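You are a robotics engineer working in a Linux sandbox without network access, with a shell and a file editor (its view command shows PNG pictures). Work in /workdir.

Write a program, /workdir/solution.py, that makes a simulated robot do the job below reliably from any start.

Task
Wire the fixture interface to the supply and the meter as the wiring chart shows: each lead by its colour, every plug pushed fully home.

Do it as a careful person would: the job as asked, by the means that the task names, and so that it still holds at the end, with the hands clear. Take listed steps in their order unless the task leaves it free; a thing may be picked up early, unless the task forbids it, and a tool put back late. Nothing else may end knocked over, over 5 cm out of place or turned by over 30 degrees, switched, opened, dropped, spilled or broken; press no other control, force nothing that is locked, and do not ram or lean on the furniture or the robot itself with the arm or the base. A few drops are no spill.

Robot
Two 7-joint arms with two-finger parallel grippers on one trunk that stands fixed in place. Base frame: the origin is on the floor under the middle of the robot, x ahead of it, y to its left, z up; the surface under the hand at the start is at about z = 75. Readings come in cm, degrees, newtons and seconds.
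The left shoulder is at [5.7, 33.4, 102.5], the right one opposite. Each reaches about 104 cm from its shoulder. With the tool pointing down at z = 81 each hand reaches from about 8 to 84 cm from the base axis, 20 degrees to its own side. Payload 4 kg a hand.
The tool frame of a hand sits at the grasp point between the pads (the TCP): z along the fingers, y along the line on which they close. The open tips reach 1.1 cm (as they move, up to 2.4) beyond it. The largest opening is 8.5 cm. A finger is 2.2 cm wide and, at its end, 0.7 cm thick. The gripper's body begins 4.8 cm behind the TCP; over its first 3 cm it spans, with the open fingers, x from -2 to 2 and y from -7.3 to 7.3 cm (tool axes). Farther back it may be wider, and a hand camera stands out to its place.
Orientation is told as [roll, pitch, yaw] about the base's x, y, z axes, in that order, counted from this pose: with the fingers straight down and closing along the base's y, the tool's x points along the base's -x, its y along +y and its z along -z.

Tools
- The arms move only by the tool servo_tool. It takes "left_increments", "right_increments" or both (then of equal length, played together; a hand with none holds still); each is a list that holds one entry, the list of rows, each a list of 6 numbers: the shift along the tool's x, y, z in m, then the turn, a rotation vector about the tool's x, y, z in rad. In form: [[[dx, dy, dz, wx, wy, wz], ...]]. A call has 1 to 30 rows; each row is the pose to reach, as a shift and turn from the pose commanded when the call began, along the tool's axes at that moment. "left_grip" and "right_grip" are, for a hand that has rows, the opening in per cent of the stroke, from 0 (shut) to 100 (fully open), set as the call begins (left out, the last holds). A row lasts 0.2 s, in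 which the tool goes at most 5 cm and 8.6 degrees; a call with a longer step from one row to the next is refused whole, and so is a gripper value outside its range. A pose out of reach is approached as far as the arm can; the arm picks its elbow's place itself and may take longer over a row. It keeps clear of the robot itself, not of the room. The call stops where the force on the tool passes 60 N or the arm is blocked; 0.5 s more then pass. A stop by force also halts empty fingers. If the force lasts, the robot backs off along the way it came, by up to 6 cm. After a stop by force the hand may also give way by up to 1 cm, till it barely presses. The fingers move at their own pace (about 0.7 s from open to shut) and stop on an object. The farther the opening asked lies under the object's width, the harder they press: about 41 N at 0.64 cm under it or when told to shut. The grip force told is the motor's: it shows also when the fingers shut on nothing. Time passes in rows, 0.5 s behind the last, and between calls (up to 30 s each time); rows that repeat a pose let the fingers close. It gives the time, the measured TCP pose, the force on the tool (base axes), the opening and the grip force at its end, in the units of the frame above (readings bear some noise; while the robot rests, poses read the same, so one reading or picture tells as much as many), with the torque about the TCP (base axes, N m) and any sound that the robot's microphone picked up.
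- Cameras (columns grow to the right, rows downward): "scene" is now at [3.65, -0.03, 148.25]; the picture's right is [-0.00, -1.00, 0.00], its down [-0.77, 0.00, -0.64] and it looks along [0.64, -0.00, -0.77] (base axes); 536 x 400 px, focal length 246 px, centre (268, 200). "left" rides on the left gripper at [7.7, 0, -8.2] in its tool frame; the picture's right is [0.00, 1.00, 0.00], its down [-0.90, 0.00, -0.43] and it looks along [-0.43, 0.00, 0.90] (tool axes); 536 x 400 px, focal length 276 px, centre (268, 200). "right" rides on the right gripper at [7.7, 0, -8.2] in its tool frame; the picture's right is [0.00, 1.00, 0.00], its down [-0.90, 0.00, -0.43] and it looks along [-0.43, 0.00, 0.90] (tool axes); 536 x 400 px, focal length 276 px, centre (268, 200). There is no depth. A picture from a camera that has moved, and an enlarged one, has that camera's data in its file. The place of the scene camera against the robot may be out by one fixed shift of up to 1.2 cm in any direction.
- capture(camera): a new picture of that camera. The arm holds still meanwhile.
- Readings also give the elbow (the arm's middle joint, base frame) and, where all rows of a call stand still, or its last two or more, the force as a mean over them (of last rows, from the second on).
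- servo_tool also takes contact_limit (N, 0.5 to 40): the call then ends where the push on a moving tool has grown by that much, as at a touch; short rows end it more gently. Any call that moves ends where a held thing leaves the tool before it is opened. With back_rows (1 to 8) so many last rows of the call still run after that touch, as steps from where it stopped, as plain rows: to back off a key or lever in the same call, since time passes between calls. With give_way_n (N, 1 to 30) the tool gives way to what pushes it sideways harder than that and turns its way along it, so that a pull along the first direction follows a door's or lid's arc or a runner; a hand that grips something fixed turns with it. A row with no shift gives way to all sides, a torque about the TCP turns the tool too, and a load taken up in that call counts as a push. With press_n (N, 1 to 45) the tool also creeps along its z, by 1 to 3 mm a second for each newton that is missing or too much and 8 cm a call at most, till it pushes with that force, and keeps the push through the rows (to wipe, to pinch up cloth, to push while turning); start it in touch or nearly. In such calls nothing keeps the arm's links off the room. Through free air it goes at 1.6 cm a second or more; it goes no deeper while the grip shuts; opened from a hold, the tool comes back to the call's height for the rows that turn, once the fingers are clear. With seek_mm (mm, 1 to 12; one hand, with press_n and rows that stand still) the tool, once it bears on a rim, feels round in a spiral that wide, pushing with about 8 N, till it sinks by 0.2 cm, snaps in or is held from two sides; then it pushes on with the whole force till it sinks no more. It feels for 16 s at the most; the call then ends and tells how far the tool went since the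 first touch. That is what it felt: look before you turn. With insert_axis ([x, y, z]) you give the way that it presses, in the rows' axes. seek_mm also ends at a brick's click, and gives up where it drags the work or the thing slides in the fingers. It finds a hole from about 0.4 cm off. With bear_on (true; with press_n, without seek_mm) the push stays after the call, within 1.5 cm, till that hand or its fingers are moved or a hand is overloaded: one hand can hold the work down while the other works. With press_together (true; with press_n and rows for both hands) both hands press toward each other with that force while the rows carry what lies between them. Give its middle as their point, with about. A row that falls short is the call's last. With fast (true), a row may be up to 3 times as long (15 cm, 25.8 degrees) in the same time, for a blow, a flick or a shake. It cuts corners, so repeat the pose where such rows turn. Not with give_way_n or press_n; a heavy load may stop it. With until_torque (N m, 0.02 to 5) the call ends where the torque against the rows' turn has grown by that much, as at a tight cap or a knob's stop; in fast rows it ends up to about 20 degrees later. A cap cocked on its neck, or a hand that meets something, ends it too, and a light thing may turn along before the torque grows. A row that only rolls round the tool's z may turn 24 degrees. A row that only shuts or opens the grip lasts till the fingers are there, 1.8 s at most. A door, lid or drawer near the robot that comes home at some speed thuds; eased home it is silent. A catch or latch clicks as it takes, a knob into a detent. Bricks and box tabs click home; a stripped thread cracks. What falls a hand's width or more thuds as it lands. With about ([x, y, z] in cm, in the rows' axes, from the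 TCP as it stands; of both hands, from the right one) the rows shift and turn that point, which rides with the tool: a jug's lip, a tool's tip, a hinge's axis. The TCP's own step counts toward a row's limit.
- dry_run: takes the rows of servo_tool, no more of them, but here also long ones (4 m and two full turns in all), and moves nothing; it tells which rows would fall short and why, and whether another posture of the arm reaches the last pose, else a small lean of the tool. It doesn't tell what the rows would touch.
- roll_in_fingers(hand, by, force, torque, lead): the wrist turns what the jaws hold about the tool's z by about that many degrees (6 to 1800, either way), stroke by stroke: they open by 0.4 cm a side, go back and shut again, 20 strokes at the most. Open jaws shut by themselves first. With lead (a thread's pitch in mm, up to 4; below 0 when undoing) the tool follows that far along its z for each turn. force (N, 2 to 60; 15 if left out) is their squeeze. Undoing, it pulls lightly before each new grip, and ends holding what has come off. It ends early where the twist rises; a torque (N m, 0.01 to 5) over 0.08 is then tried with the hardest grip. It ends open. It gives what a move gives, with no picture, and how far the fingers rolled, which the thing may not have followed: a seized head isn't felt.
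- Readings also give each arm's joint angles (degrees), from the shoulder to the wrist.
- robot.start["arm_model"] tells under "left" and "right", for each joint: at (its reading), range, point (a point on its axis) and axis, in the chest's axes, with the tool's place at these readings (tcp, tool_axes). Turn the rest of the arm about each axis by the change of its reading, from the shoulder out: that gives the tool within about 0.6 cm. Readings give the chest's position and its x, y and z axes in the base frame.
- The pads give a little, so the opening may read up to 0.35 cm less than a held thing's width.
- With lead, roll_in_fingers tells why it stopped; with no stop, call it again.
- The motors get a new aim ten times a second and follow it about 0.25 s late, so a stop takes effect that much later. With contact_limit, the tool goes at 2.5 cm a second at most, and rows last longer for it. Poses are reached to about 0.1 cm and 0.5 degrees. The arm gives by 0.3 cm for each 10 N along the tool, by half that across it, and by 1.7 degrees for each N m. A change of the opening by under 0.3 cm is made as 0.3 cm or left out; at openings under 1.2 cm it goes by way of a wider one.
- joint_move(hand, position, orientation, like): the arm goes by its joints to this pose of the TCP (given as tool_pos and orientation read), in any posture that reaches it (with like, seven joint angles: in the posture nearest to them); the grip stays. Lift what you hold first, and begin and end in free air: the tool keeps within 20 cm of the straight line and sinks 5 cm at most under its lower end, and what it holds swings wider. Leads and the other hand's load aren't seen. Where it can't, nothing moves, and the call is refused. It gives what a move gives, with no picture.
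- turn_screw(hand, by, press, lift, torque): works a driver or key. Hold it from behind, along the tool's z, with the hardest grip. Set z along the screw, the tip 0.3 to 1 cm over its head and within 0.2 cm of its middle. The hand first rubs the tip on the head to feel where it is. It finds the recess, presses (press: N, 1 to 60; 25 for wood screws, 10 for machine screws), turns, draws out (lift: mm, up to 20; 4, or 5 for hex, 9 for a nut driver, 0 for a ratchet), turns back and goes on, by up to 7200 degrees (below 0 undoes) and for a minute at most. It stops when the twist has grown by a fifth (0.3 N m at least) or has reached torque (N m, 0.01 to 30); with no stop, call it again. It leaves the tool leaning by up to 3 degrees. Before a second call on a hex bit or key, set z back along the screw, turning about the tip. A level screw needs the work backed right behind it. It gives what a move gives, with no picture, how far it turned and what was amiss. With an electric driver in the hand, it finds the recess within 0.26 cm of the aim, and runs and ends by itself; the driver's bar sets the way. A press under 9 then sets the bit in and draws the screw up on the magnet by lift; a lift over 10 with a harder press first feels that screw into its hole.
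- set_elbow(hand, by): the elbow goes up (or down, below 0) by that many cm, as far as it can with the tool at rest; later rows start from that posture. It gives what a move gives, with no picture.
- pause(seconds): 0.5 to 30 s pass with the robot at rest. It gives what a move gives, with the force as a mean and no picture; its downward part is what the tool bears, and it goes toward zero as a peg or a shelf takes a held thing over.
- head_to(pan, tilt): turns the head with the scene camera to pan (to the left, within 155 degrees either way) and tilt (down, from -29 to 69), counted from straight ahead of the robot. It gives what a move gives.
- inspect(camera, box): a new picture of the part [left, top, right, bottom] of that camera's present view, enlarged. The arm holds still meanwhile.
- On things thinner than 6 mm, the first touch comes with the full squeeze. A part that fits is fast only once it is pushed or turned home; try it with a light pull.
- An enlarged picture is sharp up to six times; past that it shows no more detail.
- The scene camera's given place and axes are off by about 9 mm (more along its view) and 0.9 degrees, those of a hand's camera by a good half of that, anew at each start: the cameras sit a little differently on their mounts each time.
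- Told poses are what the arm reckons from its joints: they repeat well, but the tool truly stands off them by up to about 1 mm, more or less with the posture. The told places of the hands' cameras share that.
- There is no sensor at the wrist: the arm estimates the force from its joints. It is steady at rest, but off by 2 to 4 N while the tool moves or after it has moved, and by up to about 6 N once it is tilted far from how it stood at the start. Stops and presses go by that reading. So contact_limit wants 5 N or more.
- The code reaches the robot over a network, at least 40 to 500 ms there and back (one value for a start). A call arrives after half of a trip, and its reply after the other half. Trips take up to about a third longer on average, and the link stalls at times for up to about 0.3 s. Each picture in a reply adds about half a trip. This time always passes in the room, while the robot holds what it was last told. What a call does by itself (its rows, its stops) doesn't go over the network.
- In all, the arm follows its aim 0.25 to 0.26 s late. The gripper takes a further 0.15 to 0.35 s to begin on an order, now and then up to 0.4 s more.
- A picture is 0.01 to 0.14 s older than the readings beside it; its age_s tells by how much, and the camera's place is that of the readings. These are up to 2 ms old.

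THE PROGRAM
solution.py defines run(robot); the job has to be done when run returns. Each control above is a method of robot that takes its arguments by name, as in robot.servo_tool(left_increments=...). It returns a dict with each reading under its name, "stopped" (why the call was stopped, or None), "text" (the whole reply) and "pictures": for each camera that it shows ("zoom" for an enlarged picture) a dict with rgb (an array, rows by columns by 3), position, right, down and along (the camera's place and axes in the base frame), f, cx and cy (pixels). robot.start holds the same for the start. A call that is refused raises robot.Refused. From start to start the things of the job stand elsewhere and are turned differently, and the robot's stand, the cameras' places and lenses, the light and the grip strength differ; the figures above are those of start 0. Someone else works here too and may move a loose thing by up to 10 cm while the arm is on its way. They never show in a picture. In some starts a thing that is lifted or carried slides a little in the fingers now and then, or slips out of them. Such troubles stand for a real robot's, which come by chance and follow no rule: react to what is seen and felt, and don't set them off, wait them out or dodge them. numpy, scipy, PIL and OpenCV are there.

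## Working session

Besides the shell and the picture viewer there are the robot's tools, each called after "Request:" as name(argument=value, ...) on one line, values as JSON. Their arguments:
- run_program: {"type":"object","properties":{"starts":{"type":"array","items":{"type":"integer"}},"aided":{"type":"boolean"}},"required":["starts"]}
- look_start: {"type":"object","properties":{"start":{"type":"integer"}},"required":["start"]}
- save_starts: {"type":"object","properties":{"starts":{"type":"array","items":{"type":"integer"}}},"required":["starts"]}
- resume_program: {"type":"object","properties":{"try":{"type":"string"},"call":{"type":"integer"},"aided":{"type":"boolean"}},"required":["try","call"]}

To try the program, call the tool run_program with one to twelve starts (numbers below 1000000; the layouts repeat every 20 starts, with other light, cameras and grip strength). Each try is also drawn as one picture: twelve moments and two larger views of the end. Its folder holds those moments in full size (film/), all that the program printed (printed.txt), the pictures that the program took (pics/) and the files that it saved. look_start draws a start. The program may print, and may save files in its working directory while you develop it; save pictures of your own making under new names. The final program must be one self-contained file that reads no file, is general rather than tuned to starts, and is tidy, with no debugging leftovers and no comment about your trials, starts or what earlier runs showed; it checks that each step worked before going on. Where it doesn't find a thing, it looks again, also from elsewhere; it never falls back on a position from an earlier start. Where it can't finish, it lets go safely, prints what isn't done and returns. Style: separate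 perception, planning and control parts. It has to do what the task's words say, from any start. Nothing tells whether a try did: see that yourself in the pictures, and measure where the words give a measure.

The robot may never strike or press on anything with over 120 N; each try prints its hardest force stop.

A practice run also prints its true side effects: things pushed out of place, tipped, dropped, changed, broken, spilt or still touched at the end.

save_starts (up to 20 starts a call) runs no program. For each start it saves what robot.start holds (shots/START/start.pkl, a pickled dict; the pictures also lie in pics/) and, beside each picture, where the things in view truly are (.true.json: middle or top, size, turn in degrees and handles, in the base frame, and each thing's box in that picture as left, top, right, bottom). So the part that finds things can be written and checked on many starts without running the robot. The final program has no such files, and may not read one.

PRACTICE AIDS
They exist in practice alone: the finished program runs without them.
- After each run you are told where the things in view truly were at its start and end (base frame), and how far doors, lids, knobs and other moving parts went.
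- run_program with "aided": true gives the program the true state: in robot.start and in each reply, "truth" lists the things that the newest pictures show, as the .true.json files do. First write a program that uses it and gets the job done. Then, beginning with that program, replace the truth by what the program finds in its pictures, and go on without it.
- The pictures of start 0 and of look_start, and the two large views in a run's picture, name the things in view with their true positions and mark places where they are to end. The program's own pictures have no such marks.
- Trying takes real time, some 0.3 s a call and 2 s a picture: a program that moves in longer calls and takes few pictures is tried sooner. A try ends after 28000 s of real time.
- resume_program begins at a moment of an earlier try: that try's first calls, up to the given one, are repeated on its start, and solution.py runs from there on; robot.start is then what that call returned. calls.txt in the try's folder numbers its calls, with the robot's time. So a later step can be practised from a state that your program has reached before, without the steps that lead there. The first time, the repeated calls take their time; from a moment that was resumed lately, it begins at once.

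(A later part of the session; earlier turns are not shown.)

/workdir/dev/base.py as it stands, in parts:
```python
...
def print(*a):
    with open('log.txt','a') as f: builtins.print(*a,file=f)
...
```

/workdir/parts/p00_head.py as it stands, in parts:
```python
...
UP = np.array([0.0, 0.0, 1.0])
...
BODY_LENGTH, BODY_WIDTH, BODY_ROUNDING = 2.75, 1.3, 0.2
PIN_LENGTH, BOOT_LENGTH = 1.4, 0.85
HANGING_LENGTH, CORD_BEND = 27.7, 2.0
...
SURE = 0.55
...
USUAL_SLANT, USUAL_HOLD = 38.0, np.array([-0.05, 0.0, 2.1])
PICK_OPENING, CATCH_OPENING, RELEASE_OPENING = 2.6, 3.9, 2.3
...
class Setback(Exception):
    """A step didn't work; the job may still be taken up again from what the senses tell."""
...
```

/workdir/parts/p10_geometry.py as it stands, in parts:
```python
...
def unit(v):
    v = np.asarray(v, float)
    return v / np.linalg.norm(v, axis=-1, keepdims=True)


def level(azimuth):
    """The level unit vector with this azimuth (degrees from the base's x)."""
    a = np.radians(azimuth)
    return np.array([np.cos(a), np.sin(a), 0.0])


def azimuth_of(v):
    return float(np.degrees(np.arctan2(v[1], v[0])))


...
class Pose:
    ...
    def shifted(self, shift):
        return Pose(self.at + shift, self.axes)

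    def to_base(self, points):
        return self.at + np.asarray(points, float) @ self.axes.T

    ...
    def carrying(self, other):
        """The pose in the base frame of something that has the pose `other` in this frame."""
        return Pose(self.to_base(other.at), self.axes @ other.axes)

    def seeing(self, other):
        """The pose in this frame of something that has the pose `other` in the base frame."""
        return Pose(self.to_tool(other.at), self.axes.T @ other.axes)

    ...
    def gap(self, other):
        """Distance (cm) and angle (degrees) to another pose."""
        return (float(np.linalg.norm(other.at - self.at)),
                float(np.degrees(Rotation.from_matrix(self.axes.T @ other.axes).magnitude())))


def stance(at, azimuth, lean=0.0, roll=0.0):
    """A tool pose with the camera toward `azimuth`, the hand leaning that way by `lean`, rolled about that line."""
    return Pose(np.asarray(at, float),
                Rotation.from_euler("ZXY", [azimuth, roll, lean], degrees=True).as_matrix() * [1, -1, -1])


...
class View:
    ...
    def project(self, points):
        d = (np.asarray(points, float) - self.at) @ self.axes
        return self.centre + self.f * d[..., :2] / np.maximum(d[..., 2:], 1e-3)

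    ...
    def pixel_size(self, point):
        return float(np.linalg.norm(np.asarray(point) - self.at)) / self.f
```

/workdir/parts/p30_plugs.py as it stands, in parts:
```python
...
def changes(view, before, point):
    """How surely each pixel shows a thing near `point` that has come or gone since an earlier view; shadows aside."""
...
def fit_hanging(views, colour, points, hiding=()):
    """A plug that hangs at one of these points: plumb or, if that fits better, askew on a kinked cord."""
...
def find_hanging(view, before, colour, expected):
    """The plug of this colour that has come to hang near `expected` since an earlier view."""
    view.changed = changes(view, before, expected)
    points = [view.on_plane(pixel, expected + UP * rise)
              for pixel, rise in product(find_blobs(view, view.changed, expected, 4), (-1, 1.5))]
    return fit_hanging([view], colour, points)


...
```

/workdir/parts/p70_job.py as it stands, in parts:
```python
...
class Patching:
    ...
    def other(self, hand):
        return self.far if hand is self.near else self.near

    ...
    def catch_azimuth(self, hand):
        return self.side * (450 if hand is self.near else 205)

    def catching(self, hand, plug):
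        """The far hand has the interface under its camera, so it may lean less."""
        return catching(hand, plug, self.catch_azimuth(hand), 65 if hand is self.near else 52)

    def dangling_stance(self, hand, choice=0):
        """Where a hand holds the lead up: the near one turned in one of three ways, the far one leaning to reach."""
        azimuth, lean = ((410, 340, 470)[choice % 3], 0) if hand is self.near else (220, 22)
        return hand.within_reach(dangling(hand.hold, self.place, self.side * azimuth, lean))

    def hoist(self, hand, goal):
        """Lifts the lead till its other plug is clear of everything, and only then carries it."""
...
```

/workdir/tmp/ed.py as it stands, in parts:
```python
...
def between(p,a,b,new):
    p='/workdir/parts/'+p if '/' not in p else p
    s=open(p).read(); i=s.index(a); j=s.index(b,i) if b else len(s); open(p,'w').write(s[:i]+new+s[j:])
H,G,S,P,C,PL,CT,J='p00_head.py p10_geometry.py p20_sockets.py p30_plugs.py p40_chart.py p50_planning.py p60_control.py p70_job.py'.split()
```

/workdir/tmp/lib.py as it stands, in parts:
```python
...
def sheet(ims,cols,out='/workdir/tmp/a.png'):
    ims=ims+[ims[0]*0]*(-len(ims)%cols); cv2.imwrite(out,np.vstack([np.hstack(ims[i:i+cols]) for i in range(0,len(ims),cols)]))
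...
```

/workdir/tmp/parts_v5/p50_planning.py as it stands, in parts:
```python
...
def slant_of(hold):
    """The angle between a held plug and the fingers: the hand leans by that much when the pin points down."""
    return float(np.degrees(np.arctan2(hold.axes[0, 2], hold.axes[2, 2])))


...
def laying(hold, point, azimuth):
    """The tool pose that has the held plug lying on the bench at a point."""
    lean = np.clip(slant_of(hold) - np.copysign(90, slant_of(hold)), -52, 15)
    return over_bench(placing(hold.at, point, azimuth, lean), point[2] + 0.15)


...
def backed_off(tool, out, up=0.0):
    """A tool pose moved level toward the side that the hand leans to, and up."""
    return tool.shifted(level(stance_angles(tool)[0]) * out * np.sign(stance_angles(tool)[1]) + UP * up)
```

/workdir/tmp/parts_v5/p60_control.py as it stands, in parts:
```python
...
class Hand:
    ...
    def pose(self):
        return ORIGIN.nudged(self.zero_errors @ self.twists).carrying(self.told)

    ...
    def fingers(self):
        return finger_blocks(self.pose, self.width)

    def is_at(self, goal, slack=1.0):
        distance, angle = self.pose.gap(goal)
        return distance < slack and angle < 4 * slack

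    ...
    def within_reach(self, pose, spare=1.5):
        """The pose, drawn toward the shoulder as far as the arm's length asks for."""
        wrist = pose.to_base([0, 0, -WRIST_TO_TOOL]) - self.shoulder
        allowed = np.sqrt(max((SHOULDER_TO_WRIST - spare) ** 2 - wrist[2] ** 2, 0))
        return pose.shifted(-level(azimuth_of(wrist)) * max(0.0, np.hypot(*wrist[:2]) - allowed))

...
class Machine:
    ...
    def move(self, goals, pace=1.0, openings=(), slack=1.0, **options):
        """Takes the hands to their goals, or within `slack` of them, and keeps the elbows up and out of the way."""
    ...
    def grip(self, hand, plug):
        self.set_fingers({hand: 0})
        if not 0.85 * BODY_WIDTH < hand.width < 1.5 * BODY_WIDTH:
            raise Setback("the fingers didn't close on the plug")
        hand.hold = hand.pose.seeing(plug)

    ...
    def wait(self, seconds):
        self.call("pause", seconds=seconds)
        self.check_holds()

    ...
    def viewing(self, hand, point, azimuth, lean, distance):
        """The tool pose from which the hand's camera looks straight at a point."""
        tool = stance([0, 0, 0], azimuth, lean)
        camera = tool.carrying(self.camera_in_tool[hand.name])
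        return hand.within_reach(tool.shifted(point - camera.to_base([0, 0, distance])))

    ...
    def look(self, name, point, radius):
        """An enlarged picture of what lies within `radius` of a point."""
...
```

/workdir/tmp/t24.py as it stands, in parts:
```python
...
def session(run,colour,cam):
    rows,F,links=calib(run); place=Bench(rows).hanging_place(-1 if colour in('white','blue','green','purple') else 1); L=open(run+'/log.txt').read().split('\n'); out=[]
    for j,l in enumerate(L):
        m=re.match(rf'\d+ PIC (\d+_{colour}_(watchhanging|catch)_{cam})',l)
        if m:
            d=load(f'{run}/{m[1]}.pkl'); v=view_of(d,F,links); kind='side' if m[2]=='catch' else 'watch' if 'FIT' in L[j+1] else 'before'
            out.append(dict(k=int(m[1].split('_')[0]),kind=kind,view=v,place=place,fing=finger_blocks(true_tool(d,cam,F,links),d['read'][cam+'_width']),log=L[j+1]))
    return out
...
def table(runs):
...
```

```bash
cd /workdir && cat tmp/t24.py; cat dev/e10.py; cat dev/log.py; cat dev/trace.py; cat dev/build.sh; cat tmp/lib.py; cat tmp/ed.py
```

```text
exec(open('/workdir/tmp/lib.py').read()); import re
def session(run,colour,cam):
    rows,F,links=calib(run); place=Bench(rows).hanging_place(-1 if colour in('white','blue','green','purple') else 1); L=open(run+'/log.txt').read().split('\n'); out=[]
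    for j,l in enumerate(L):
        m=re.match(rf'\d+ PIC (\d+_{colour}_(watchhanging|catch)_{cam})',l)
        if m:
            d=load(f'{run}/{m[1]}.pkl'); v=view_of(d,F,links); kind='side' if m[2]=='catch' else 'watch' if 'FIT' in L[j+1] else 'before'
            out.append(dict(k=int(m[1].split('_')[0]),kind=kind,view=v,place=place,fing=finger_blocks(true_tool(d,cam,F,links),d['read'][cam+'_width']),log=L[j+1]))
    return out
def replay(run,colour,cam,lo=0,hi=9999,size=160):
    ims=[]
    for it in session(run,colour,cam):
        if it['kind']=='before': before=it['view']; continue
        if not lo<=it['k']<=hi: continue
        v=it['view']
        if it['kind']=='watch': s=find_hanging(v,before,colour,it['place']); above,plug=v,s.pose
        else: s=fit_hanging([above,v],colour,plug.at+np.outer(np.linspace(-2.4,2.4,7),unit(plug.at-above.at)),it['fing'])
        if s.pose is None: continue
        t='%d q%.2f t%.0f z%.1f'%(it['k'],s.quality,angle_between(s.pose.axes[:,2],-UP),s.pose.at[2])
        if it['kind']=='side': ims.append(draw(above,s.pose,half=3,size=size,text='above'))
        ims.append(draw(v,s.pose,half=3,size=size,text=t))
    return ims
def table(runs):
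  for run in runs:
    for c in('black','white'):
        for cam in('left','right'):
            o=''
            for it in session(run,c,cam):
                v=it['view']
                if it['kind']=='before': before=v; o+=' |'; continue
                if it['kind']=='watch': s=find_hanging(v,before,c,it['place']); above,plug=v,s.pose
                else: s=fit_hanging([above,v],c,plug.at+np.outer(np.linspace(-2.4,2.4,7),unit(plug.at-above.at)),it['fing']); o+=' S'
                o+=' %.0f/%.0f'%(100*s.quality,angle_between(s.pose.axes[:,2],-UP)) if s.pose else ' -'
            print(run[-2:],c,cam,o)
def dev_run(robot):
    m=Machine(robot); b,leads=prepare(m); done=[]
    for lead in [l for l in leads if l.colour in('black','white')]:
        p=Patching(m,b,lead,done)
        def both():
            if len(p.holders())==2:
                for h in p.hands: p.measure_hold(h)
        def regrasp(h,regroup=False):
            if len(p.holders())==2: p.let_hang(h)
            if regroup: p.regroup(); p.attempt+=1
            p.catch(p.other(*p.holders()))
        for step in (p.pick_up,lambda:regrasp(p.far),lambda:regrasp(p.near),both,lambda:regrasp(p.near,True),both):
            try: step()
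            except Setback as e: log('STEP FAILED',e); p.regroup()
        if p.run(6): done.append(lead)
    park(m); print(len(done),not_home(m,b,done))

# ---- development overlay -------------------------------------------------
import builtins, pickle, time
np.set_printoptions(suppress=True, precision=2, linewidth=220)
def log(*a):
    with open('log.txt','a') as f: builtins.print(*a,file=f)
class Spy:
    def __init__(s,robot):
        s.r=robot; s.start=robot.start; s.Refused=robot.Refused; s.n=0; s.last=dict(robot.start); s.tag=''; s.extra=lambda:None; s.t0=time.time(); s.truth=robot.start.get('truth')
        if len(s.start.get('pictures') or {})<3: s.start=dict(s.start,pictures={c:robot.capture(camera=c)['pictures'][c] for c in('scene','left','right')})
    def __getattr__(s,name):
        fn=getattr(s.r,name)
        def call(**kw):
            s.n+=1
            try: rep=fn(**kw)
            except s.r.Refused as e:
                log(s.n,'REFUSED',name,e); raise
            s.last.update(rep)
            if rep.get('truth') is not None: s.truth=rep['truth']
            if name in('capture','inspect'):
                pic=dict(list(rep['pictures'].values())[0]); fn_=f"{s.n:03d}_{s.tag}_{kw['camera']}"
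                cv2.imwrite(fn_+'.png',pic.pop('rgb')[...,::-1])
                pickle.dump(dict(pic=pic,camera=kw['camera'],truth=rep.get('truth'),extra=s.extra(),read={k:v for k,v in s.last.items() if k not in('pictures','arm_model','truth','text')}),open(fn_+'.pkl','wb'))
                log(s.n,'PIC',fn_)
            elif name=='dry_run': log(s.n,'DRY',{k:v for k,v in rep.items() if k not in ('truth','pictures','text') and not k.startswith(('left_','right_','chest','head'))},rep['text'][:400].replace('\n',' | '))
            else:
                hs=[h for h in('left','right') if h+'_increments' in kw or kw.get('hand')==h]
                txt=[l for l in rep['text'].split('\n') if not l.startswith(('time','left_','right_','chest','head'))]
                log(s.n,name[:5],'t',rep.get('time'),'r%d'%(time.time()-s.t0),{k:(round(v,1) if isinstance(v,float) else v) for k,v in kw.items() if 'incre' not in k and k not in('insert_axis','like','position','orientation')} or '',*[f"{h[0].upper()} {rep[h+'_tool_pos']} {rep[h+'_orientation']} F{rep[h+'_force']} w{rep[h+'_width']}/{rep[h+'_gripper_force']:.0f} J{[int(j) for j in rep[h+'_joint angles']]}".replace(', ',',') for h in hs],' | '.join(txt)[:420])
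            return rep
        return call
def _trace():
    G=globals(); S={}
    def near_truth(colour,pose):
        T=[t for t in (S['spy'].truth or []) if t['name']==colour+' patch plug']
        if not T or pose is None: return ''
        t=min(T,key=lambda t:np.linalg.norm(t['centre']-pose.at)); return f"err {pose.to_base([0,0,0.29])-t['centre']} tilt {t['tilt']}"
    depth=[0]
    def wrapfit(name):
        fn=G[name]
        def w(*a,**k):
            depth[0]+=1; t=time.process_time()
            try: r=fn(*a,**k)
            finally: depth[0]-=1
            if depth[0]==0:
                for s in (r if isinstance(r,list) else [r])[:3]:
                    log('   FIT',name,[x for x in a if isinstance(x,str)][0],'q%.2f'%s.quality,*(() if s.pose is None else (s.pose.at,'tilt %.1f az %.0f'%(np.degrees(np.arccos(np.clip(-s.pose.axes[2,2],-1,1))),azimuth_of(s.pose.axes[:,2 if abs(s.pose.axes[2,2])<.7 else 0])),near_truth([x for x in a if isinstance(x,str)][0],s.pose))),'cpu %.1f'%(time.process_time()-t))
            return r
        G[name]=w
    for n in ('fit_plug','find_lying','find_resting','find_hanging','fit_hanging','find_held','find_seated'): wrapfit(n)
    def wrapm(name):
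        fn=getattr(Patching,name)
        def w(self,*a,**k):
            log('>>',self.colour,name,*[getattr(x,'name','') for x in a]); old=S['spy'].tag; S['spy'].tag=self.colour+'_'+name.replace('_','')
            try: r=fn(self,*a,**k)
            except Setback as e: log('SETBACK',name,e); raise
            finally: S['spy'].tag=old
            if name in('measure_hold','catch','pick_up'): log('   HOLD',*[f"{h.name} {h.hold.at} slant {slant_of(h.hold):.1f} w {h.width} ready {ready_for_socket(self.bench,h.hold,self.socket(h),self.azimuth(h))}" for h in (a or [self.near if name=='pick_up' else self.far])])
            if name=='see_protrusion': log('   PROUD',a[0].name,r if r is None else round(r,2))
            return r
        setattr(Patching,name,w)
    for n,f in list(vars(Patching).items()):
        if n in('pick_up','search','hoist','let_hang','watch_hanging','catch','measure_hold','push_home','plug_in','regroup','lay_down','come_over_sockets','see_protrusion','grip_standing','free_spot','give_up'): wrapm(n)
    rd=Machine.rock_down
    def rock_down(m,h,s):
        log('   ROCK',h.name); r=rd(m,h,s); log('   ROCKED',r); return r
    Machine.rock_down=rock_down
    co=Patching.come_over_sockets
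    def cos_(self):
        co(self); log('   AIMERR',*[h.pose.at-g.at for h,g in self.over_sockets(.6,0).items()])
    Patching.come_over_sockets=cos_
    sv=G['survey']
    def survey(m):
        S['spy'].extra=lambda:dict(mounts=m.faults,holds={h.name:(h.hold.at,h.hold.axes) for h in m.hands.values() if h.hold})
        b=sv(m); log('SURVEY',[(r.middle,round(float(r.heading),1)) for r in b.rows.values()],[(x[:3],np.degrees(x[3:])) for x in m.faults.values()])
        pickle.dump((m.faults,[(k,r.middle,r.heading,r.count) for k,r in b.rows.items()]),open('survey.pk','wb')); return b
    G['survey']=survey
    rp=G['ranked_picks']
    def ranked_picks(b,h,found):
        r=rp(b,h,found); log('   PICKS',np.round([p for _,p in found],1),[(p.at[:2],k) for p,k in r[:2]]); return r
    G['ranked_picks']=ranked_picks
    tr=G['track_row']
    def track_row(view,rows,box,free):
        t=time.process_time(); r=tr(view,rows,box,free); S0=rows[box].sockets()[free]; rings=find_rings(view,rows[box].middle,(13,13+rows[box].count*1.7)); D=cdist(S0,rings[:,:3]) if len(rings) else np.full((len(S0),1),9.); ok=D.min(1)<.5
        log('   TRACK',box,'MOVED %s %.1f'%(r.middle-rows[box].middle,r.heading-rows[box].heading) if r is not rows[box] else 'same',f'{ok.sum()}/{len(free)}',*(((rings[D.argmin(1)][ok,:3]-S0[ok]).mean(0)[:2],'min %.2f'%rings[D.argmin(1)][ok,3].min()) if ok.any() else ()),'false',rings[cdist(rings[:,:3],all_sockets(rows)).min(1)>.8,3][:2],'cpu %.1f'%(time.process_time()-t)); return r
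    G['track_row']=track_row
    nh=G['not_home']
    def not_home(m,b,leads):
        S['spy'].tag='final'; r=nh(m,b,leads); log('FINAL done',len(leads),'not home',[l.colour for l in r]); return r
    G['not_home']=not_home
    run0=G['run']
    def run(robot):
        S['spy']=Spy(robot); (G.get('dev_run') or run0)(S['spy'])
    G['run']=run
_trace()
#!/bin/bash
# usage: build.sh [overlay files...]
cd /workdir; cat parts/p*.py "$@" > solution.py; python -m py_compile solution.py && wc -l solution.py
import sys,pickle,time,glob,json,os
for f in sorted(glob.glob('/workdir/parts/p*.py')): exec(open(f).read())
np.set_printoptions(suppress=True,precision=2,linewidth=200)
def load(f):
    f=f[:-4] if f[-4]=='.' else f
    d=pickle.load(open(f+'.pkl','rb'))
    if 'rgb' not in d['pic']: d['pic']['rgb']=cv2.imread(f+'.png')[...,::-1]
    return d
def draw(view,plug,hiding=(),centre=None,half=3.5,size=300,text=''):
    c=view.project(plug.at if centre is None else centre); r=half/view.pixel_size(plug.at); k=size/(2*r)
    M=np.array([[k,0,size/2-k*c[0]],[0,k,size/2-k*c[1]]]); im=cv2.warpAffine(view.rgb,M,(size,size),flags=cv2.INTER_CUBIC).clip(0,255).astype(np.uint8)[...,::-1].copy()
    p,n,parts=outline(plug,view,hiding)
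    for u in view.project(p): cv2.circle(im,tuple(int(round(x*16)) for x in M@np.r_[u,1]),20,(255,0,255) ,-1,cv2.LINE_AA,4)
    cv2.rectangle(im,(0,0),(size,14),(0,0,0),-1); cv2.putText(im,text,(1,11),0,0.4,(0,255,255),1); return im
def sheet(ims,cols,out='/workdir/tmp/a.png'):
    ims=ims+[ims[0]*0]*(-len(ims)%cols); cv2.imwrite(out,np.vstack([np.hstack(ims[i:i+cols]) for i in range(0,len(ims),cols)]))
def tool_of(read,h): return Pose(np.array(read[h+'_tool_pos']),Rotation.from_euler('xyz',read[h+'_orientation'],degrees=True).as_matrix()*[-1,1,-1])
def start_of(run): return pickle.load(open(f"/workdir/shots/{int(run.split('start')[1].split('/')[0])%20}/start.pkl",'rb'))
def view_of(d,faults,links):
    c=d['camera']; return View(d['pic'],faults[c],*(() if c=='scene' else (links[c].twists(np.array(d['read'][c+'_joint angles'])),)))
def calib(run):
    st=start_of(run); links={h:Linkage(st,h) for h in('left','right')}
    mounts,rr=pickle.load(open(run+'/survey.pk','rb')); rows={k:Row(m,h,c) for k,m,h,c in rr}
    if len(mounts['left'])==13: return rows,mounts,links
    F={c:np.r_[m,np.zeros(7)] for c,m in mounts.items()}; sight=[]
    for f in sorted(glob.glob(run+'/0[0-2]*__*.pkl'))[1:]:
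        d=load(f); v=view_of(d,F,links); i,p=match_sockets(v,all_sockets(rows),1.0)
        if len(i)>=8: sight.append((d['camera'],v,i,p))
    t=time.time(); rows,F,miss=adjust(rows,F,sight); print(run,'adjust %.1fs miss %.3f'%(time.time()-t,miss),[(r.middle,round(float(r.heading),2)) for r in rows.values()])
    return rows,F,links
def true_tool(d,h,F,links): return ORIGIN.nudged(F[h][6:]@links[h].twists(np.array(d['read'][h+'_joint angles']))).carrying(tool_of(d['read'],h))
def angle_between(a,b): return float(np.degrees(np.arccos(np.clip(unit(a)@unit(b),-1,1))))
def sub(p,old,new):
    p='/workdir/parts/'+p if '/' not in p else p
    s=open(p).read(); assert s.count(old)==1,(p,old,s.count(old)); open(p,'w').write(s.replace(old,new))
def between(p,a,b,new):
    p='/workdir/parts/'+p if '/' not in p else p
    s=open(p).read(); i=s.index(a); j=s.index(b,i) if b else len(s); open(p,'w').write(s[:i]+new+s[j:])
H,G,S,P,C,PL,CT,J='p00_head.py p10_geometry.py p20_sockets.py p30_plugs.py p40_chart.py p50_planning.py p60_control.py p70_job.py'.split()
```

```bash
cd /workdir && ls runs | tail -30 && cat > tmp/t25.py <<'E'
exec(open('/workdir/tmp/t24.py').read())
import glob
t=time.time()
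table(sorted(glob.glob('/workdir/runs/043_*')))
print(time.time()-t)
E
python tmp/t25.py
```

```text
032_start35
032_start36
032_start37
033_start24
034_start32
035_start32
036_start32
037_start24
038_start24
039_start24
040_start24
041_start24
042_start38
042_start39
042_start43
042_start45
042_start46
042_start47
042_start52
042_start53
042_start54
042_start55
042_start56
042_start57
043_start39
043_start46
043_start55
043_start57
044_start55
045_start55
39 black left  | 95/31 95/31 95/31 S 85/31 | 77/33 77/33 76/34 S 81/28
39 black right  | 97/1 98/2 97/3 S 94/4
39 white left  | 98/2 99/2 98/2 S 91/2
39 white right  | 77/19 86/36 91/37 93/35 93/36 S 80/35 | 90/15 92/15 92/16 S 77/16
46 black left  | 98/26 99/26 99/26 S 94/26 | 89/20 89/20 92/20 S 91/20
46 black right  | 100/0 100/0 100/0 S 91/3
46 white left  | 99/3 99/2 99/3 S 89/3
46 white right  | 68/9 68/8 65/9 71/8 67/7 69/9 67/7 68/7 68/7 66/9 65/7 67/9 69/9 S 48/4 | 98/13 97/14 99/13 S 78/12
55 black left  | 94/25 96/25 97/26 S 91/25 | 97/25 97/25 96/25 S 91/26
55 black right  | 96/2 97/4 97/1 97/0 96/0 S 94/3
55 white left  | 92/3 93/3 92/1 S 58/1
55 white right  | 93/31 92/31 92/32 S 89/31 | 99/31 99/31 98/31 S 92/30
57 black left  | 91/29 91/28 93/29 S 93/29 | 92/26 88/25 89/25 S 92/25
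57 black right  | 95/0 96/0 96/2 S 96/3
57 white left  | 99/3 98/3 98/3 S 91/2
57 white right  | 87/29 94/20 67/28 82/35 80/33 84/29 | 88/33 83/29 79/8 74/5 79/29 82/29 74/9 86/29 81/29 82/29 71/8 82/31 84/29 71/5 79/8 78/9 | 67/35 84/30 66/26 60/26 | 62/25 89/35 87/41 S 62/3 | 79/11 85/11 72/10 80/11 S 89/13
103.52846384048462
```

```bash
cd /workdir && cat > tmp/t26.py <<'E'
exec(open('/workdir/tmp/t24.py').read())
run='/workdir/runs/043_start57'
its=session(run,'white','right')
print([(i['k'],i['kind']) for i in its])
ims=[]
for it in its:
    if it['kind']=='before': before=it['view']; n=0; continue
    n+=1
    if n>2 and it['kind']=='watch': continue
    v=it['view']
    if it['kind']=='watch':
        v.changed=changes(v,before,it['place'])
        a=v.rgb.astype(np.uint8)[...,::-1].copy(); b=cv2.cvtColor((v.changed*255).astype(np.uint8),cv2.COLOR_GRAY2BGR)
        cv2.putText(a,str(it['k']),(5,20),0,.7,(0,0,255),2)
        if n==1: ims+=[cv2.resize(a,(400,300)),cv2.resize(b,(400,300))]
    else:
        a=v.rgb.astype(np.uint8)[...,::-1].copy(); cv2.putText(a,str(it['k']),(5,20),0,.7,(0,0,255),2); ims+=[cv2.resize(a,(400,300))]
sheet(ims,4)
E
python tmp/t26.py
```

```text
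[(190, 'before'), (193, 'watch'), (195, 'watch'), (197, 'watch'), (199, 'watch'), (201, 'watch'), (203, 'watch'), (207, 'before'), (210, 'watch'), (212, 'watch'), (214, 'watch'), (216, 'watch'), (218, 'watch'), (220, 'watch'), (222, 'watch'), (224, 'watch'), (226, 'watch'), (228, 'watch'), (230, 'watch'), (232, 'watch'), (234, 'watch'), (236, 'watch'), (238, 'watch'), (240, 'watch'), (242, 'before'), (245, 'watch'), (247, 'watch'), (249, 'watch'), (251, 'watch'), (255, 'before'), (258, 'watch'), (260, 'watch'), (262, 'watch'), (264, 'side'), (287, 'before'), (290, 'watch'), (292, 'watch'), (294, 'watch'), (296, 'watch'), (298, 'side')]
```

View /workdir/tmp/a.png

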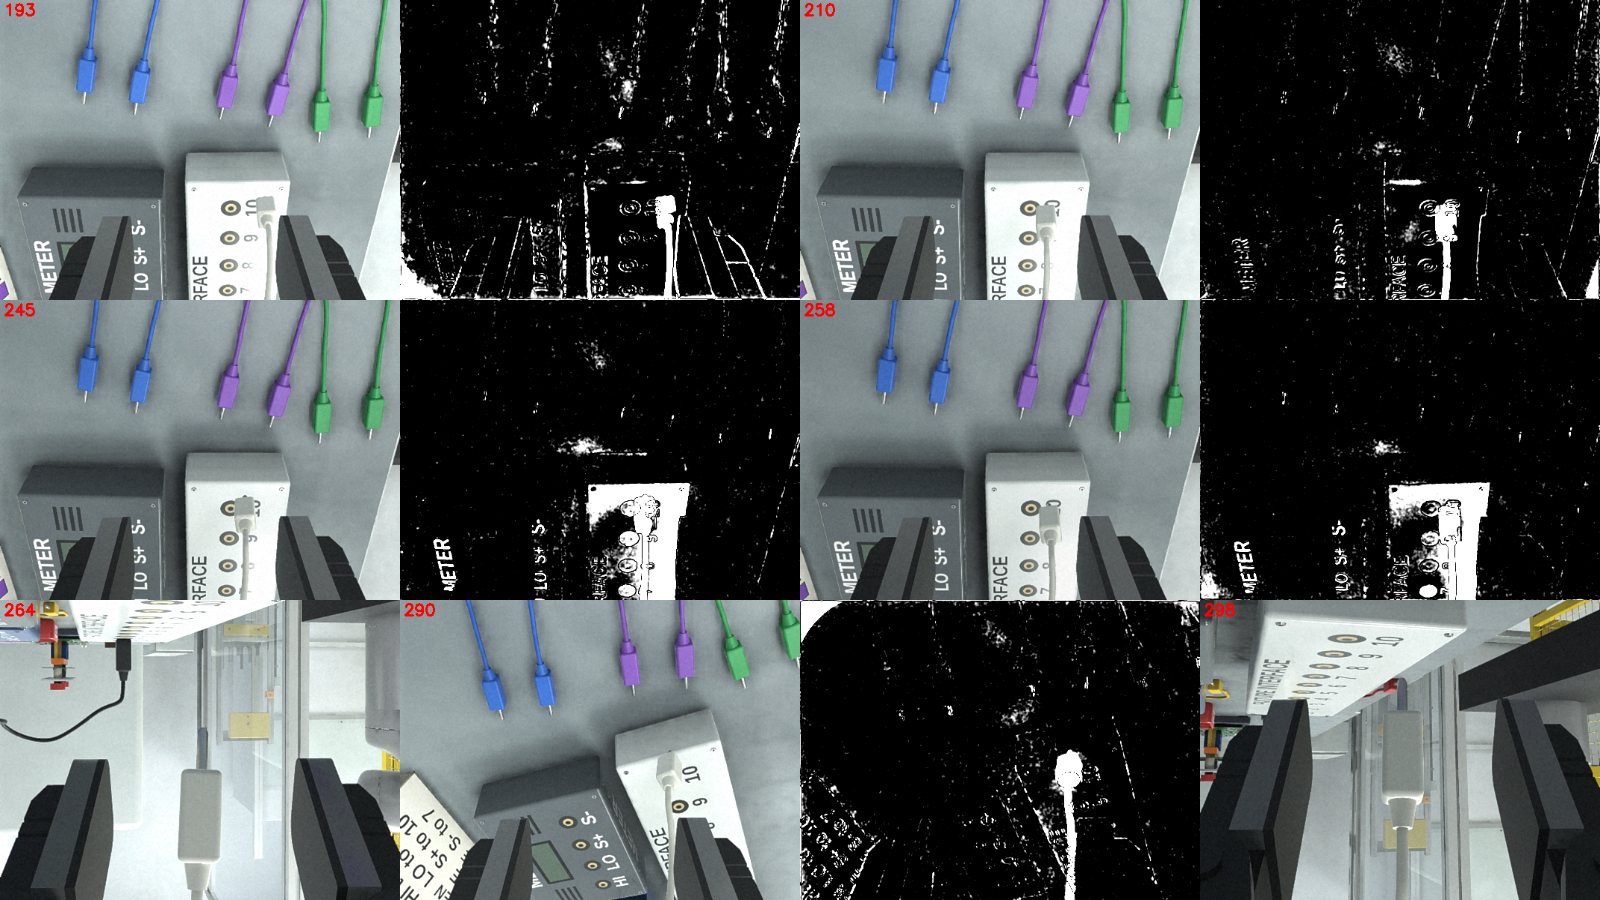

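```bash
cd /workdir && cp -r parts tmp/parts_v6 && cat > tmp/e1.py <<'E'
exec(open('/workdir/tmp/ed.py').read())
between(PL,'def dangling(','def laying(','''def hanging_point(plug):
    """Where the other plug of a lead hangs while this one is held up."""
    pin = plug.axes[:, 2]
    bend = np.arccos(pin[2])
    out, down = CORD_BEND * (1 - np.cos(bend)), HANGING_LENGTH - CORD_BEND * (bend - np.sin(bend))
    return plug.to_base([0, 0, -BODY_LENGTH / 2 - BOOT_LENGTH]) - UP * down - level(azimuth_of(pin)) * out


def dangling(hold, place, azimuth, lean=0.0):
    """The tool pose from which the other plug of the held lead hangs at a place."""
    tool = stance([0, 0, 0], azimuth, lean)
    return tool.shifted(place - hanging_point(tool.carrying(hold)))


''')
between(J,'    def watch_hanging(','    # --- both plugs into','''    def viewpoints(self, hand):
        """Cameras to watch a hanging plug with, each with a turn and a lean for the hand that is to take it."""
        ways = [("scene", 0, 15), (hand.name, 0, 8), (hand.name, -20, 22)] if hand is self.near \\
            else [(hand.name, 15, 25), (hand.name, 0, 10), (hand.name, 25, 35)]
        return ways[self.attempt % 3:] + ways[:self.attempt % 3]

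    def watch_hanging(self, hand, held, place):
        """Watches a place while the other hand lowers the lead to `held`, and till its plug is at rest.

        Gives the last view and the plug's pose.
        """
        machine, holder = self.machine, self.other(hand)
        for camera, turn, lean in self.viewpoints(hand):
            tool = machine.viewing(hand, place, self.catch_azimuth(hand) + self.side * turn, lean, 28)
            if hand.pose.gap(tool)[0] > 25 or hand.pose.gap(tool)[1] > 90:
                machine.move({hand: backed_off(tool, 8, 3)}, openings={hand: CATCH_OPENING}, slack=6)
            machine.move({hand: tool, holder: holder.within_reach(held.shifted(UP * 7))},
                         openings={hand: CATCH_OPENING}, slack=10)
            before = machine.look(camera, place, 9)
            machine.move({holder: held}, pace=0.5, slack=2)
            places, misses = [], 0
            while misses < 4 and len(places) < 24:
                machine.wait(0.5 + 0.25 * (len(places) % 2))
                view = machine.look(camera, place, 9)
                seen = find_hanging(view, before, self.colour, place)
                if seen.quality < SURE + 0.05:
                    misses += 1
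                    continue
                places.append(seen.pose.at)
                if len(places) >= 3 and np.ptp(view.project(places[-3:]), axis=0).max() \\
                        * view.pixel_size(seen.pose.at) < 0.15:
                    return view, seen.pose
        raise Setback("the other plug isn't seen to hang at rest")

    def present(self, hand):
        """The other hand holds the lead up, shifts and turns it till its plug hangs handily for this one."""
        holder, choice = self.other(hand), self.attempt // 3
        goal = self.dangling_stance(holder, choice)
        place = hanging_point(goal.carrying(holder.hold))
        for _ in range(4):
            self.hoist(holder, goal)
            view, plug = self.watch_hanging(hand, goal, place)
            if np.linalg.norm(plug.at - place) > 5:
                goal = holder.within_reach(goal.shifted(place - plug.at))
            elif holder is self.near and abs(slant_of(self.catching(hand, plug).seeing(plug)) - USUAL_SLANT) > 9:
                choice += 1
                goal = self.dangling_stance(holder, choice)
            else:
                break
        return view, plug

    def catch(self, hand):
        machine = self.machine
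        above, plug = self.present(hand)
        points = plug.at + np.outer(np.linspace(-2.4, 2.4, 7), unit(plug.at - above.at))
        for up in (0, 5):
            machine.move({hand: backed_off(self.catching(hand, plug), 7, up)}, slack=2)
            seen = fit_hanging([above, machine.look(hand.name, plug.at, 5)], self.colour, points, hand.fingers())
            if seen.quality > SURE:
                break
        else:
            raise Setback("the hanging plug isn't where it was seen")
        ready = backed_off(self.catching(hand, seen.pose), 7)
        if not hand.is_at(ready, 2):
            machine.move({hand: ready}, pace=0.6, slack=2)
        machine.move({hand: self.catching(hand, seen.pose)}, pace=0.4)
        machine.grip(hand, seen.pose)
        machine.move({hand: hand.pose.shifted(UP * 5)}, pace=0.4, slack=3)

''')
E
python tmp/e1.py && dev/build.sh dev/log.py dev/e10.py dev/trace.py; cat dev/sum.py; cat dev/j.sh dev/k.sh
```

```text
1836 solution.py
# compact per-lead summary of runs: sum.py run...
import sys,re
for run in sys.argv[1:]:
    L=open(run+'/log.txt').read().split('\n'); print('==',run[5:],end=''); cur=None; out=[]; grip=''
    def flush():
        if out: print(' |',cur[:3],' '.join(o for o in out if o!='pick')[:600],end='')
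    for l in L:
        m=re.match(r'>> (\w+) (\w+) ?(\w*)',l)
        if m:
            if m[1]!=cur: flush(); cur=m[1]; out=[]
            step=m[2]
            if step in('let_hang','regroup','lay_down','grip_standing','take_out'): out.append(step.upper()+m[3][:1])
        elif 'PICKS' in l:
            m=re.search(r'turn=(\d+), pitch=(\d+), roll=(-?\d+)',l); out.append('pick'+('' if m and m.groups()==('0','52','0') else str(m and m.groups())))
        elif 'HOLD' in l:
            m=re.search(r'HOLD (\w)\w+ \[ *(\S+) +\S+ +(\S+?) *\] slant (\S+) w (\S+) ready (\w)',l)
            if m and step=='measure_hold': out.append(f"{m[1]}{float(m[4]):.0f}{'' if m[6]=='T' else '!'}"+(f"q{q}" if float(q)<.76 else '')+(f"w{m[5]}" if float(m[5])>1.4 else ''))
        elif 'FIT' in l:
            q=re.search(r' q(\S+)',l)[1].lstrip('0')
        elif 'press_n' in l:
            w=re.search(r'first touch: \[(\S+), (\S+), (\S+)\]',l); g=re.search(r'w\S+/(\d+)',l)
            out.append('P'+((f"({(float(w[1])**2+float(w[2])**2)**.5:.2f})" if (float(w[1])**2+float(w[2])**2)**.5>.2 else '') if w else '(-)')+('' if 'snap' in l else 'NOSNAP')); grip=g[1] if g else ''
        elif 'ROCKED' in l: out.append('ROCK'+l.split()[-1][0])
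        elif 'PROUD' in l:
            z=l.split()[-1]
            if z=='None' or abs(float(z))>.15 or float(q)<.58: out.append('z'+z+'q'+q)
        elif 'TRACK' in l and ('MOVED' in l or ' 0/' in l): out.append('{'+l.strip()[:60]+'}')
        elif l.startswith('SETBACK'):
            t='<'+l.split(' ',2)[2][:70]+'>'
            if not out or out[-1]!=t: out.append(t)
        elif l.startswith('FINAL'): flush(); out=[]; print(' ',l[:400],end='')
        elif re.search('heard: (?!snap)',l): out.append('~'+re.search(r'heard: (\w+)',l)[1])
    flush(); print('  grip',grip,'elbows',sum(' set_e' in l for l in L),'short',sum('out of reach' in l for l in L),'t',re.findall(r' t (\S+) r(\d+)','\n'.join(L))[-1])
# j.sh run from to : compact calls
cd /workdir; W=700 dev/sh.sh $1 | awk -v a=$2 -v b=$3 '{ if ($1+0>0) n=$1+0 } n>=a && n<=b' | sed -E 's/ F\[[^]]*\]//g; s/ t [0-9.]+ r[0-9]+//; s/hand out of reach, approached as far as the arm can: row [0-9]+/SHORT/g; s/ \(1 is at the shoulder\)//g; s/ cpu .*//' | cut -c1-${W:-220}
# k.sh run from to : steps, fits and holds only
cd /workdir; W=150 dev/j.sh $1 $2 $3 | grep -vE "pause|^[0-9]+ (servo|set_e|DRY|joint)|TRACK|AIMERR|see_protrusion|find_seated|>> .* (watch_hanging|search|measure_hold|push_home|come_over)" | awk '/find_hanging/{h=$0; n++; next} {if(h){print h" x"n; h=""; n=0}; print}'
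```

Request:
run_program(starts=[46,57,55,39])

```text
start 46: the program ran to its end; ended at 543 s after 269 calls; force stops 0; side effects: none; picture: runs/046_start46/film.png
truly, at the start (base frame, cm): yellow patch lead middle [66.4, 41.0, 75.3]; yellow patch plug middle [67.3, 32.1, 75.6], turned -160.0 degrees; yellow patch plug middle [71.3, 33.6, 75.6], turned -160.0 degrees; red patch lead middle [54.5, 40.0, 75.3]; red patch plug middle [51.0, 31.8, 75.6], turned 171.0 degrees; red patch plug middle [55.1, 31.1, 75.6], turned 171.0 degrees; orange patch lead middle [79.7, 37.3, 75.3]; orange patch plug middle [76.3, 29.1, 75.6], turned 172.0 degrees; orange patch plug middle [80.5, 28.4, 75.6], turned 172.0 degrees; black patch lead middle [60.1, 37.1, 75.3]; black patch plug middle [58.8, 28.2, 75.6], turned -176.0 degrees; black patch plug middle [63.0, 28.6, 75.6], turned -176.0 degrees; blue patch lead middle [68.8, -30.5, 75.3]; blue patch plug middle [68.1, -21.5, 75.6], turned -9.0 degrees; blue patch plug middle [72.2, -22.2, 75.6], turned -9.0 degrees; green patch lead middle [51.0, -33.2, 75.3]
truly, at the end (base frame, cm): yellow patch lead middle [66.4, 41.0, 75.3]; yellow patch plug middle [67.3, 32.1, 75.6], turned -160.0 degrees; red patch lead middle [54.5, 40.0, 75.3]; red patch plug middle [51.0, 31.8, 75.6], turned 171.0 degrees; red patch plug middle [55.1, 31.1, 75.6], turned 171.0 degrees; orange patch lead middle [79.7, 37.3, 75.3]; orange patch plug middle [80.5, 28.4, 75.6], turned 172.0 degrees; black patch lead middle [64.7, 14.9, 86.7]; black patch plug middle [69.7, 10.0, 80.9], turned -1.0 degrees; blue patch lead middle [68.8, -30.5, 75.3]; blue patch plug middle [68.1, -21.5, 75.6], turned -9.0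 degrees; blue patch plug middle [72.2, -22.2, 75.6], turned -9.0 degrees; green patch lead middle [51.0, -33.2, 75.3]; green patch plug middle [48.9, -24.5, 75.6], turned 0.0 degrees; green patch plug middle [53.1, -24.5, 75.6], turned 0.0 degrees; white patch lead middle [64.8, -5.6, 86.9]
2 []

start 57: the program ran to its end; ended at 570 s after 318 calls; force stops 0; side effects: none; picture: runs/046_start57/film.png
truly, at the start (base frame, cm): yellow patch lead middle [57.8, 26.5, 75.3]; yellow patch plug middle [56.7, 17.6, 75.6], turned -174.0 degrees; yellow patch plug middle [60.8, 18.1, 75.6], turned -174.0 degrees; red patch lead middle [39.6, 20.5, 75.3]; red patch plug middle [37.4, 11.9, 75.6], turned 180.0 degrees; red patch plug middle [41.6, 11.8, 75.6], turned 179.0 degrees; orange patch lead middle [65.1, 24.7, 75.3]; orange patch plug middle [65.7, 15.7, 75.6], turned -163.0 degrees; orange patch plug middle [69.7, 17.0, 75.6], turned -163.0 degrees; black patch lead middle [47.0, 24.9, 75.3]; black patch plug middle [45.3, 16.2, 75.6], turned -178.0 degrees; black patch plug middle [49.5, 16.3, 75.6], turned -178.0 degrees; blue patch lead middle [56.9, -44.3, 75.3]; blue patch plug middle [56.9, -35.3, 75.6], turned -14.0 degrees; blue patch plug middle [60.9, -36.4, 75.6], turned -14.0 degrees; green patch lead middle [40.6, -41.4, 75.3]
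truly, at the end (base frame, cm): yellow patch lead middle [57.8, 26.5, 75.3]; yellow patch plug middle [56.7, 17.6, 75.6], turned -174.0 degrees; yellow patch plug middle [60.8, 18.1, 75.6], turned -174.0 degrees; red patch lead middle [39.6, 20.5, 75.3]; red patch plug middle [37.4, 11.9, 75.6], turned 180.0 degrees; red patch plug middle [41.6, 11.8, 75.6], turned 179.0 degrees; orange patch lead middle [65.1, 24.7, 75.3]; orange patch plug middle [69.7, 17.0, 75.6], turned -163.0 degrees; black patch lead middle [55.8, 1.0, 86.9]; black patch plug middle [49.5, 0.9, 81.0], turned 179.0 degrees; black patch plug middle [60.6, -5.1, 80.9], turned -3.0 degrees; blue patch lead middle [56.9, -44.3, 75.3]; blue patch plug middle [56.9, -35.3, 75.6], turned -14.0 degrees; blue patch plug middle [60.9, -36.4, 75.6], turned -14.0 degrees; green patch lead middle [40.6, -41.4, 75.3]; green patch plug middle [37.8, -32.9, 75.6], turned 5.0 degrees
2 []

start 55: the program ran to its end; ended at 476 s after 267 calls; force stops 0; side effects: none; picture: runs/046_start55/film.png
truly, at the start (base frame, cm): yellow patch lead middle [56.5, 37.5, 75.3]; yellow patch plug middle [51.8, 29.9, 75.6], turned 162.0 degrees; yellow patch plug middle [55.8, 28.6, 75.6], turned 162.0 degrees; red patch lead middle [37.4, 31.1, 75.3]; red patch plug middle [32.9, 23.4, 75.6], turned 163.0 degrees; red patch plug middle [36.9, 22.2, 75.6], turned 163.0 degrees; orange patch lead middle [65.8, 40.5, 75.3]; orange patch plug middle [63.2, 32.0, 75.6], turned 177.0 degrees; orange patch plug middle [67.4, 31.8, 75.6], turned 177.0 degrees; black patch lead middle [43.3, 37.5, 75.3]; black patch plug middle [41.6, 28.7, 75.6], turned -177.0 degrees; black patch plug middle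 [45.8, 28.9, 75.6], turned -177.0 degrees; blue patch lead middle [56.8, -33.3, 75.3]; blue patch plug middle [52.7, -25.4, 75.6], turned 14.0 degrees; blue patch plug middle [56.7, -24.4, 75.6], turned 14.0 degrees; green patch lead middle [33.2, -27.5, 75.3]
truly, at the end (base frame, cm): yellow patch lead middle [56.5, 37.5, 75.3]; yellow patch plug middle [51.8, 29.9, 75.6], turned 162.0 degrees; yellow patch plug middle [55.8, 28.6, 75.6], turned 162.0 degrees; red patch lead middle [37.4, 31.1, 75.3]; red patch plug middle [32.9, 23.4, 75.6], turned 163.0 degrees; red patch plug middle [36.9, 22.2, 75.6], turned 163.0 degrees; orange patch lead middle [65.8, 40.5, 75.3]; orange patch plug middle [63.2, 32.0, 75.6], turned 177.0 degrees; orange patch plug middle [67.4, 31.8, 75.6], turned 177.0 degrees; black patch lead middle [51.1, 15.6, 84.0]; black patch plug middle [44.5, 15.9, 80.9], turned 90.0 degrees; black patch plug middle [55.1, 10.1, 80.9], turned -8.0 degrees; blue patch lead middle [56.8, -33.3, 75.3]; blue patch plug middle [52.7, -25.4, 75.6], turned 14.0 degrees; blue patch plug middle [56.7, -24.4, 75.6], turned 14.0 degrees; green patch lead middle [33.2, -27.5, 75.3]
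2 []

start 39: the program ran to its end; ended at 561 s after 270 calls; force stops 0; side effects: none; picture: runs/046_start39/film.png
truly, at the start (base frame, cm): yellow patch lead middle [64.8, 28.2, 75.4]; yellow patch plug middle [67.0, 19.7, 75.6], turned -150.0 degrees; yellow patch plug middle [70.8, 21.4, 75.6], turned -151.0 degrees; red patch lead middle [53.5, 27.6, 75.3]; red patch plug middle [48.7, 20.1, 75.6], turned 161.0 degrees; red patch plug middle [52.7, 18.7, 75.6], turned 161.0 degrees; orange patch lead middle [74.4, 31.0, 75.3]; orange patch plug middle [76.7, 22.4, 75.6], turned -151.0 degrees; orange patch plug middle [80.4, 24.4, 75.6], turned -151.0 degrees; black patch lead middle [59.0, 31.1, 75.3]; black patch plug middle [58.4, 21.7, 75.6], turned -174.0 degrees; black patch plug middle [61.8, 23.4, 75.7], turned -179.0 degrees; blue patch lead middle [71.4, -38.8, 75.3]; blue patch plug middle [68.2, -30.5, 75.6], turned 7.0 degrees; blue patch plug middle [72.4, -29.9, 75.6], turned 7.0 degrees; green patch lead middle [47.7, -39.7, 75.3]
truly, at the end (base frame, cm): yellow patch lead middle [63.9, 27.8, 75.3]; yellow patch plug middle [66.8, 19.6, 75.6], turned -146.0 degrees; yellow patch plug middle [70.4, 21.5, 75.6], turned -145.0 degrees; red patch lead middle [53.5, 27.6, 75.3]; red patch plug middle [48.7, 20.1, 75.6], turned 161.0 degrees; red patch plug middle [52.7, 18.7, 75.6], turned 161.0 degrees; orange patch lead middle [74.4, 31.0, 75.3]; orange patch plug middle [76.7, 22.4, 75.6], turned -151.0 degrees; orange patch plug middle [80.4, 24.4, 75.6], turned -151.0 degrees; black patch lead middle [64.5, -1.3, 85.2]; black patch plug middle [71.5, -2.1, 80.9], turned -1.0 degrees; black patch plug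 middle [59.5, 5.9, 80.9], turned 90.0 degrees; blue patch lead middle [71.4, -38.8, 75.3]; blue patch plug middle [68.2, -30.5, 75.6], turned 7.0 degrees; blue patch plug middle [72.4, -29.9, 75.6], turned 6.0 degrees; green patch lead middle [47.7, -39.7, 75.3]
2 []
```

```bash
cd /workdir && python dev/sum.py runs/046_*; for r in runs/046_*; do echo $r; grep -E "find_hanging|fit_hanging|>> .* catch|STEP FAILED|HOLD" $r/log.txt | awk '/>>/{printf "\n%s %s:",$2,$4} /find_hanging/{for(i=1;i<=NF;i++) if($i=="tilt") t=$(i+1); printf " %s/%d",$4,t} /fit_hanging/{for(i=1;i<=NF;i++) if($i=="tilt") t=$(i+1); printf " S%s/%d",$4,t} /STEP/{print}' ; echo; grep -c "contact_limit': 7" $r/log.txt;  grep -E "contact_limit': (7|9|11|13|15)" $r/log.txt | grep -i stop | cut -c1-420; done
```

```text
== 046_start39 | bla LET_HANGl r38 l33 LET_HANGl REGROUP r41 l33 l33 r40 P P | whi pick('0', '15', '-12') LET_HANGr l41q.75 r38 LET_HANGr REGROUP l41q.75 r33 r33 l40 P P z0.08q.55  FINAL done 2 not home []  grip 25 elbows 8 short 0 t ('559.0', '495')
== 046_start46 | bla LET_HANGl r38w1.68 l36 LET_HANGl REGROUP r35 l38 l38 r35 P P | whi pick('0', '0', '-12') LET_HANGr l38 r39 LET_HANGr REGROUP l38 r37 r37 l38 P P  FINAL done 2 not home []  grip 34 elbows 8 short 2 t ('541.7', '484')
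== 046_start55 | bla LET_HANGl r38 l34 LET_HANGl REGROUP r38 l36 l37 r38 P P | whi LET_HANGr l38 r32 LET_HANGr REGROUP l38 r34 r34 l38 P P z0.1q.52  FINAL done 2 not home []  grip 32 elbows 6 short 0 t ('475.6', '438')
== 046_start57 | bla LET_HANGl r39 l40 LET_HANGl REGROUP r39 l38 l38 r39 P P | whi pick('0', '0', '0') LET_HANGr l38 r37 LET_HANGr REGROUP l38 r33 r33 l38 P P z0.03q.57  FINAL done 2 not home []  grip 29 elbows 7 short 0 t ('569.2', '543')
runs/046_start39

black right: q0.99/2 q0.99/1 q0.98/1 q0.99/2 Sq0.93/3
black left: q0.91/24 q0.91/24 q0.91/24 Sq0.94/30
black left: q0.97/31 q0.97/30 q0.97/31 Sq0.88/31
white left: q0.98/2 q0.98/1 q0.98/2 Sq0.89/2
white right: q0.99/13 q0.99/13 q0.99/13 Sq0.94/16
white right: q0.78/5 q0.78/4 q0.78/11 Sq0.53/4 Sq0.79/13
4
runs/046_start46

black right: q0.98/2 q0.99/0 q0.98/2 Sq0.96/3
black left: q0.93/11 q0.94/11 q0.94/11 Sq0.95/28
black left: q0.98/22 q0.98/23 q0.99/24 Sq0.90/24
white left: q0.97/1 q0.96/1 q0.96/1 Sq0.86/2
white right: q0.96/6 q0.96/6 q0.96/6 Sq0.95/9
white right: q0.69/5 q0.65/7 q0.70/4 Sq0.64/10
4
runs/046_start55

black right: q0.93/0 q0.96/2 q0.98/2 q0.97/2 Sq0.91/2
black left: q0.95/10 q0.95/10 q0.94/10 Sq0.97/30
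black left: q0.97/25 q0.98/25 q0.96/24 Sq0.93/24
white left: q0.92/1 q0.91/2 q0.91/1 Sq0.60/1
white right: q0.94/24 q0.93/24 q0.93/24 Sq0.92/31
white right: q0.90/31 q0.88/31 q0.87/32 Sq0.82/31
4
runs/046_start57

black right: q0.95/0 q0.94/0 q0.95/0 Sq0.93/3
black left: q0.94/9 q0.94/9 q0.95/8 Sq0.95/24
black left: q0.81/24 q0.81/23 q0.82/24 Sq0.87/26
white left: q0.96/1 q0.97/1 q0.96/1 Sq0.88/1
white right: q0.93/15 q0.97/11 q0.97/15 q0.95/14 q0.98/8 q0.99/9 q0.98/9 q0.99/9 Sq0.89/12
white right: q0.66/27 q0.70/26 q0.65/1 q0.67/19 q0.60/2 q0.70/25 q0.70/26 q0.55/2 q0.60/2 q0.63/3 q0.73/31 q0.68/26 q0.62/16 q0.69/25 q0.63/7 q0.73/17 q0.72/26 q0.56/2 q0.61/2 q0.63/18 q0.69/17 q0.65/18 Sq0.66/10
4
150 servo t 271.7 r248 {'contact_limit': 7} L [60.65,1.19,85.08] [1.1,-38.2,-92.1] F[-0.9,-4.7,-3.1] w2.23/0 J[10,49,-3,80,-46,50,-70] R [43.01,0.71,85.94] [0.7,-40.2,-0.9] F[0.1,-1.3,-0.4] w2.28/0 J[80,35,23,119,71,22,50] left joints allow a turn about the tool's z of: [320.0, -110.0] | right joints allow a turn about the tool's z of: [130.0, -130.0] | stopped in row 3 (left hand): the force on the tool changed by a
```

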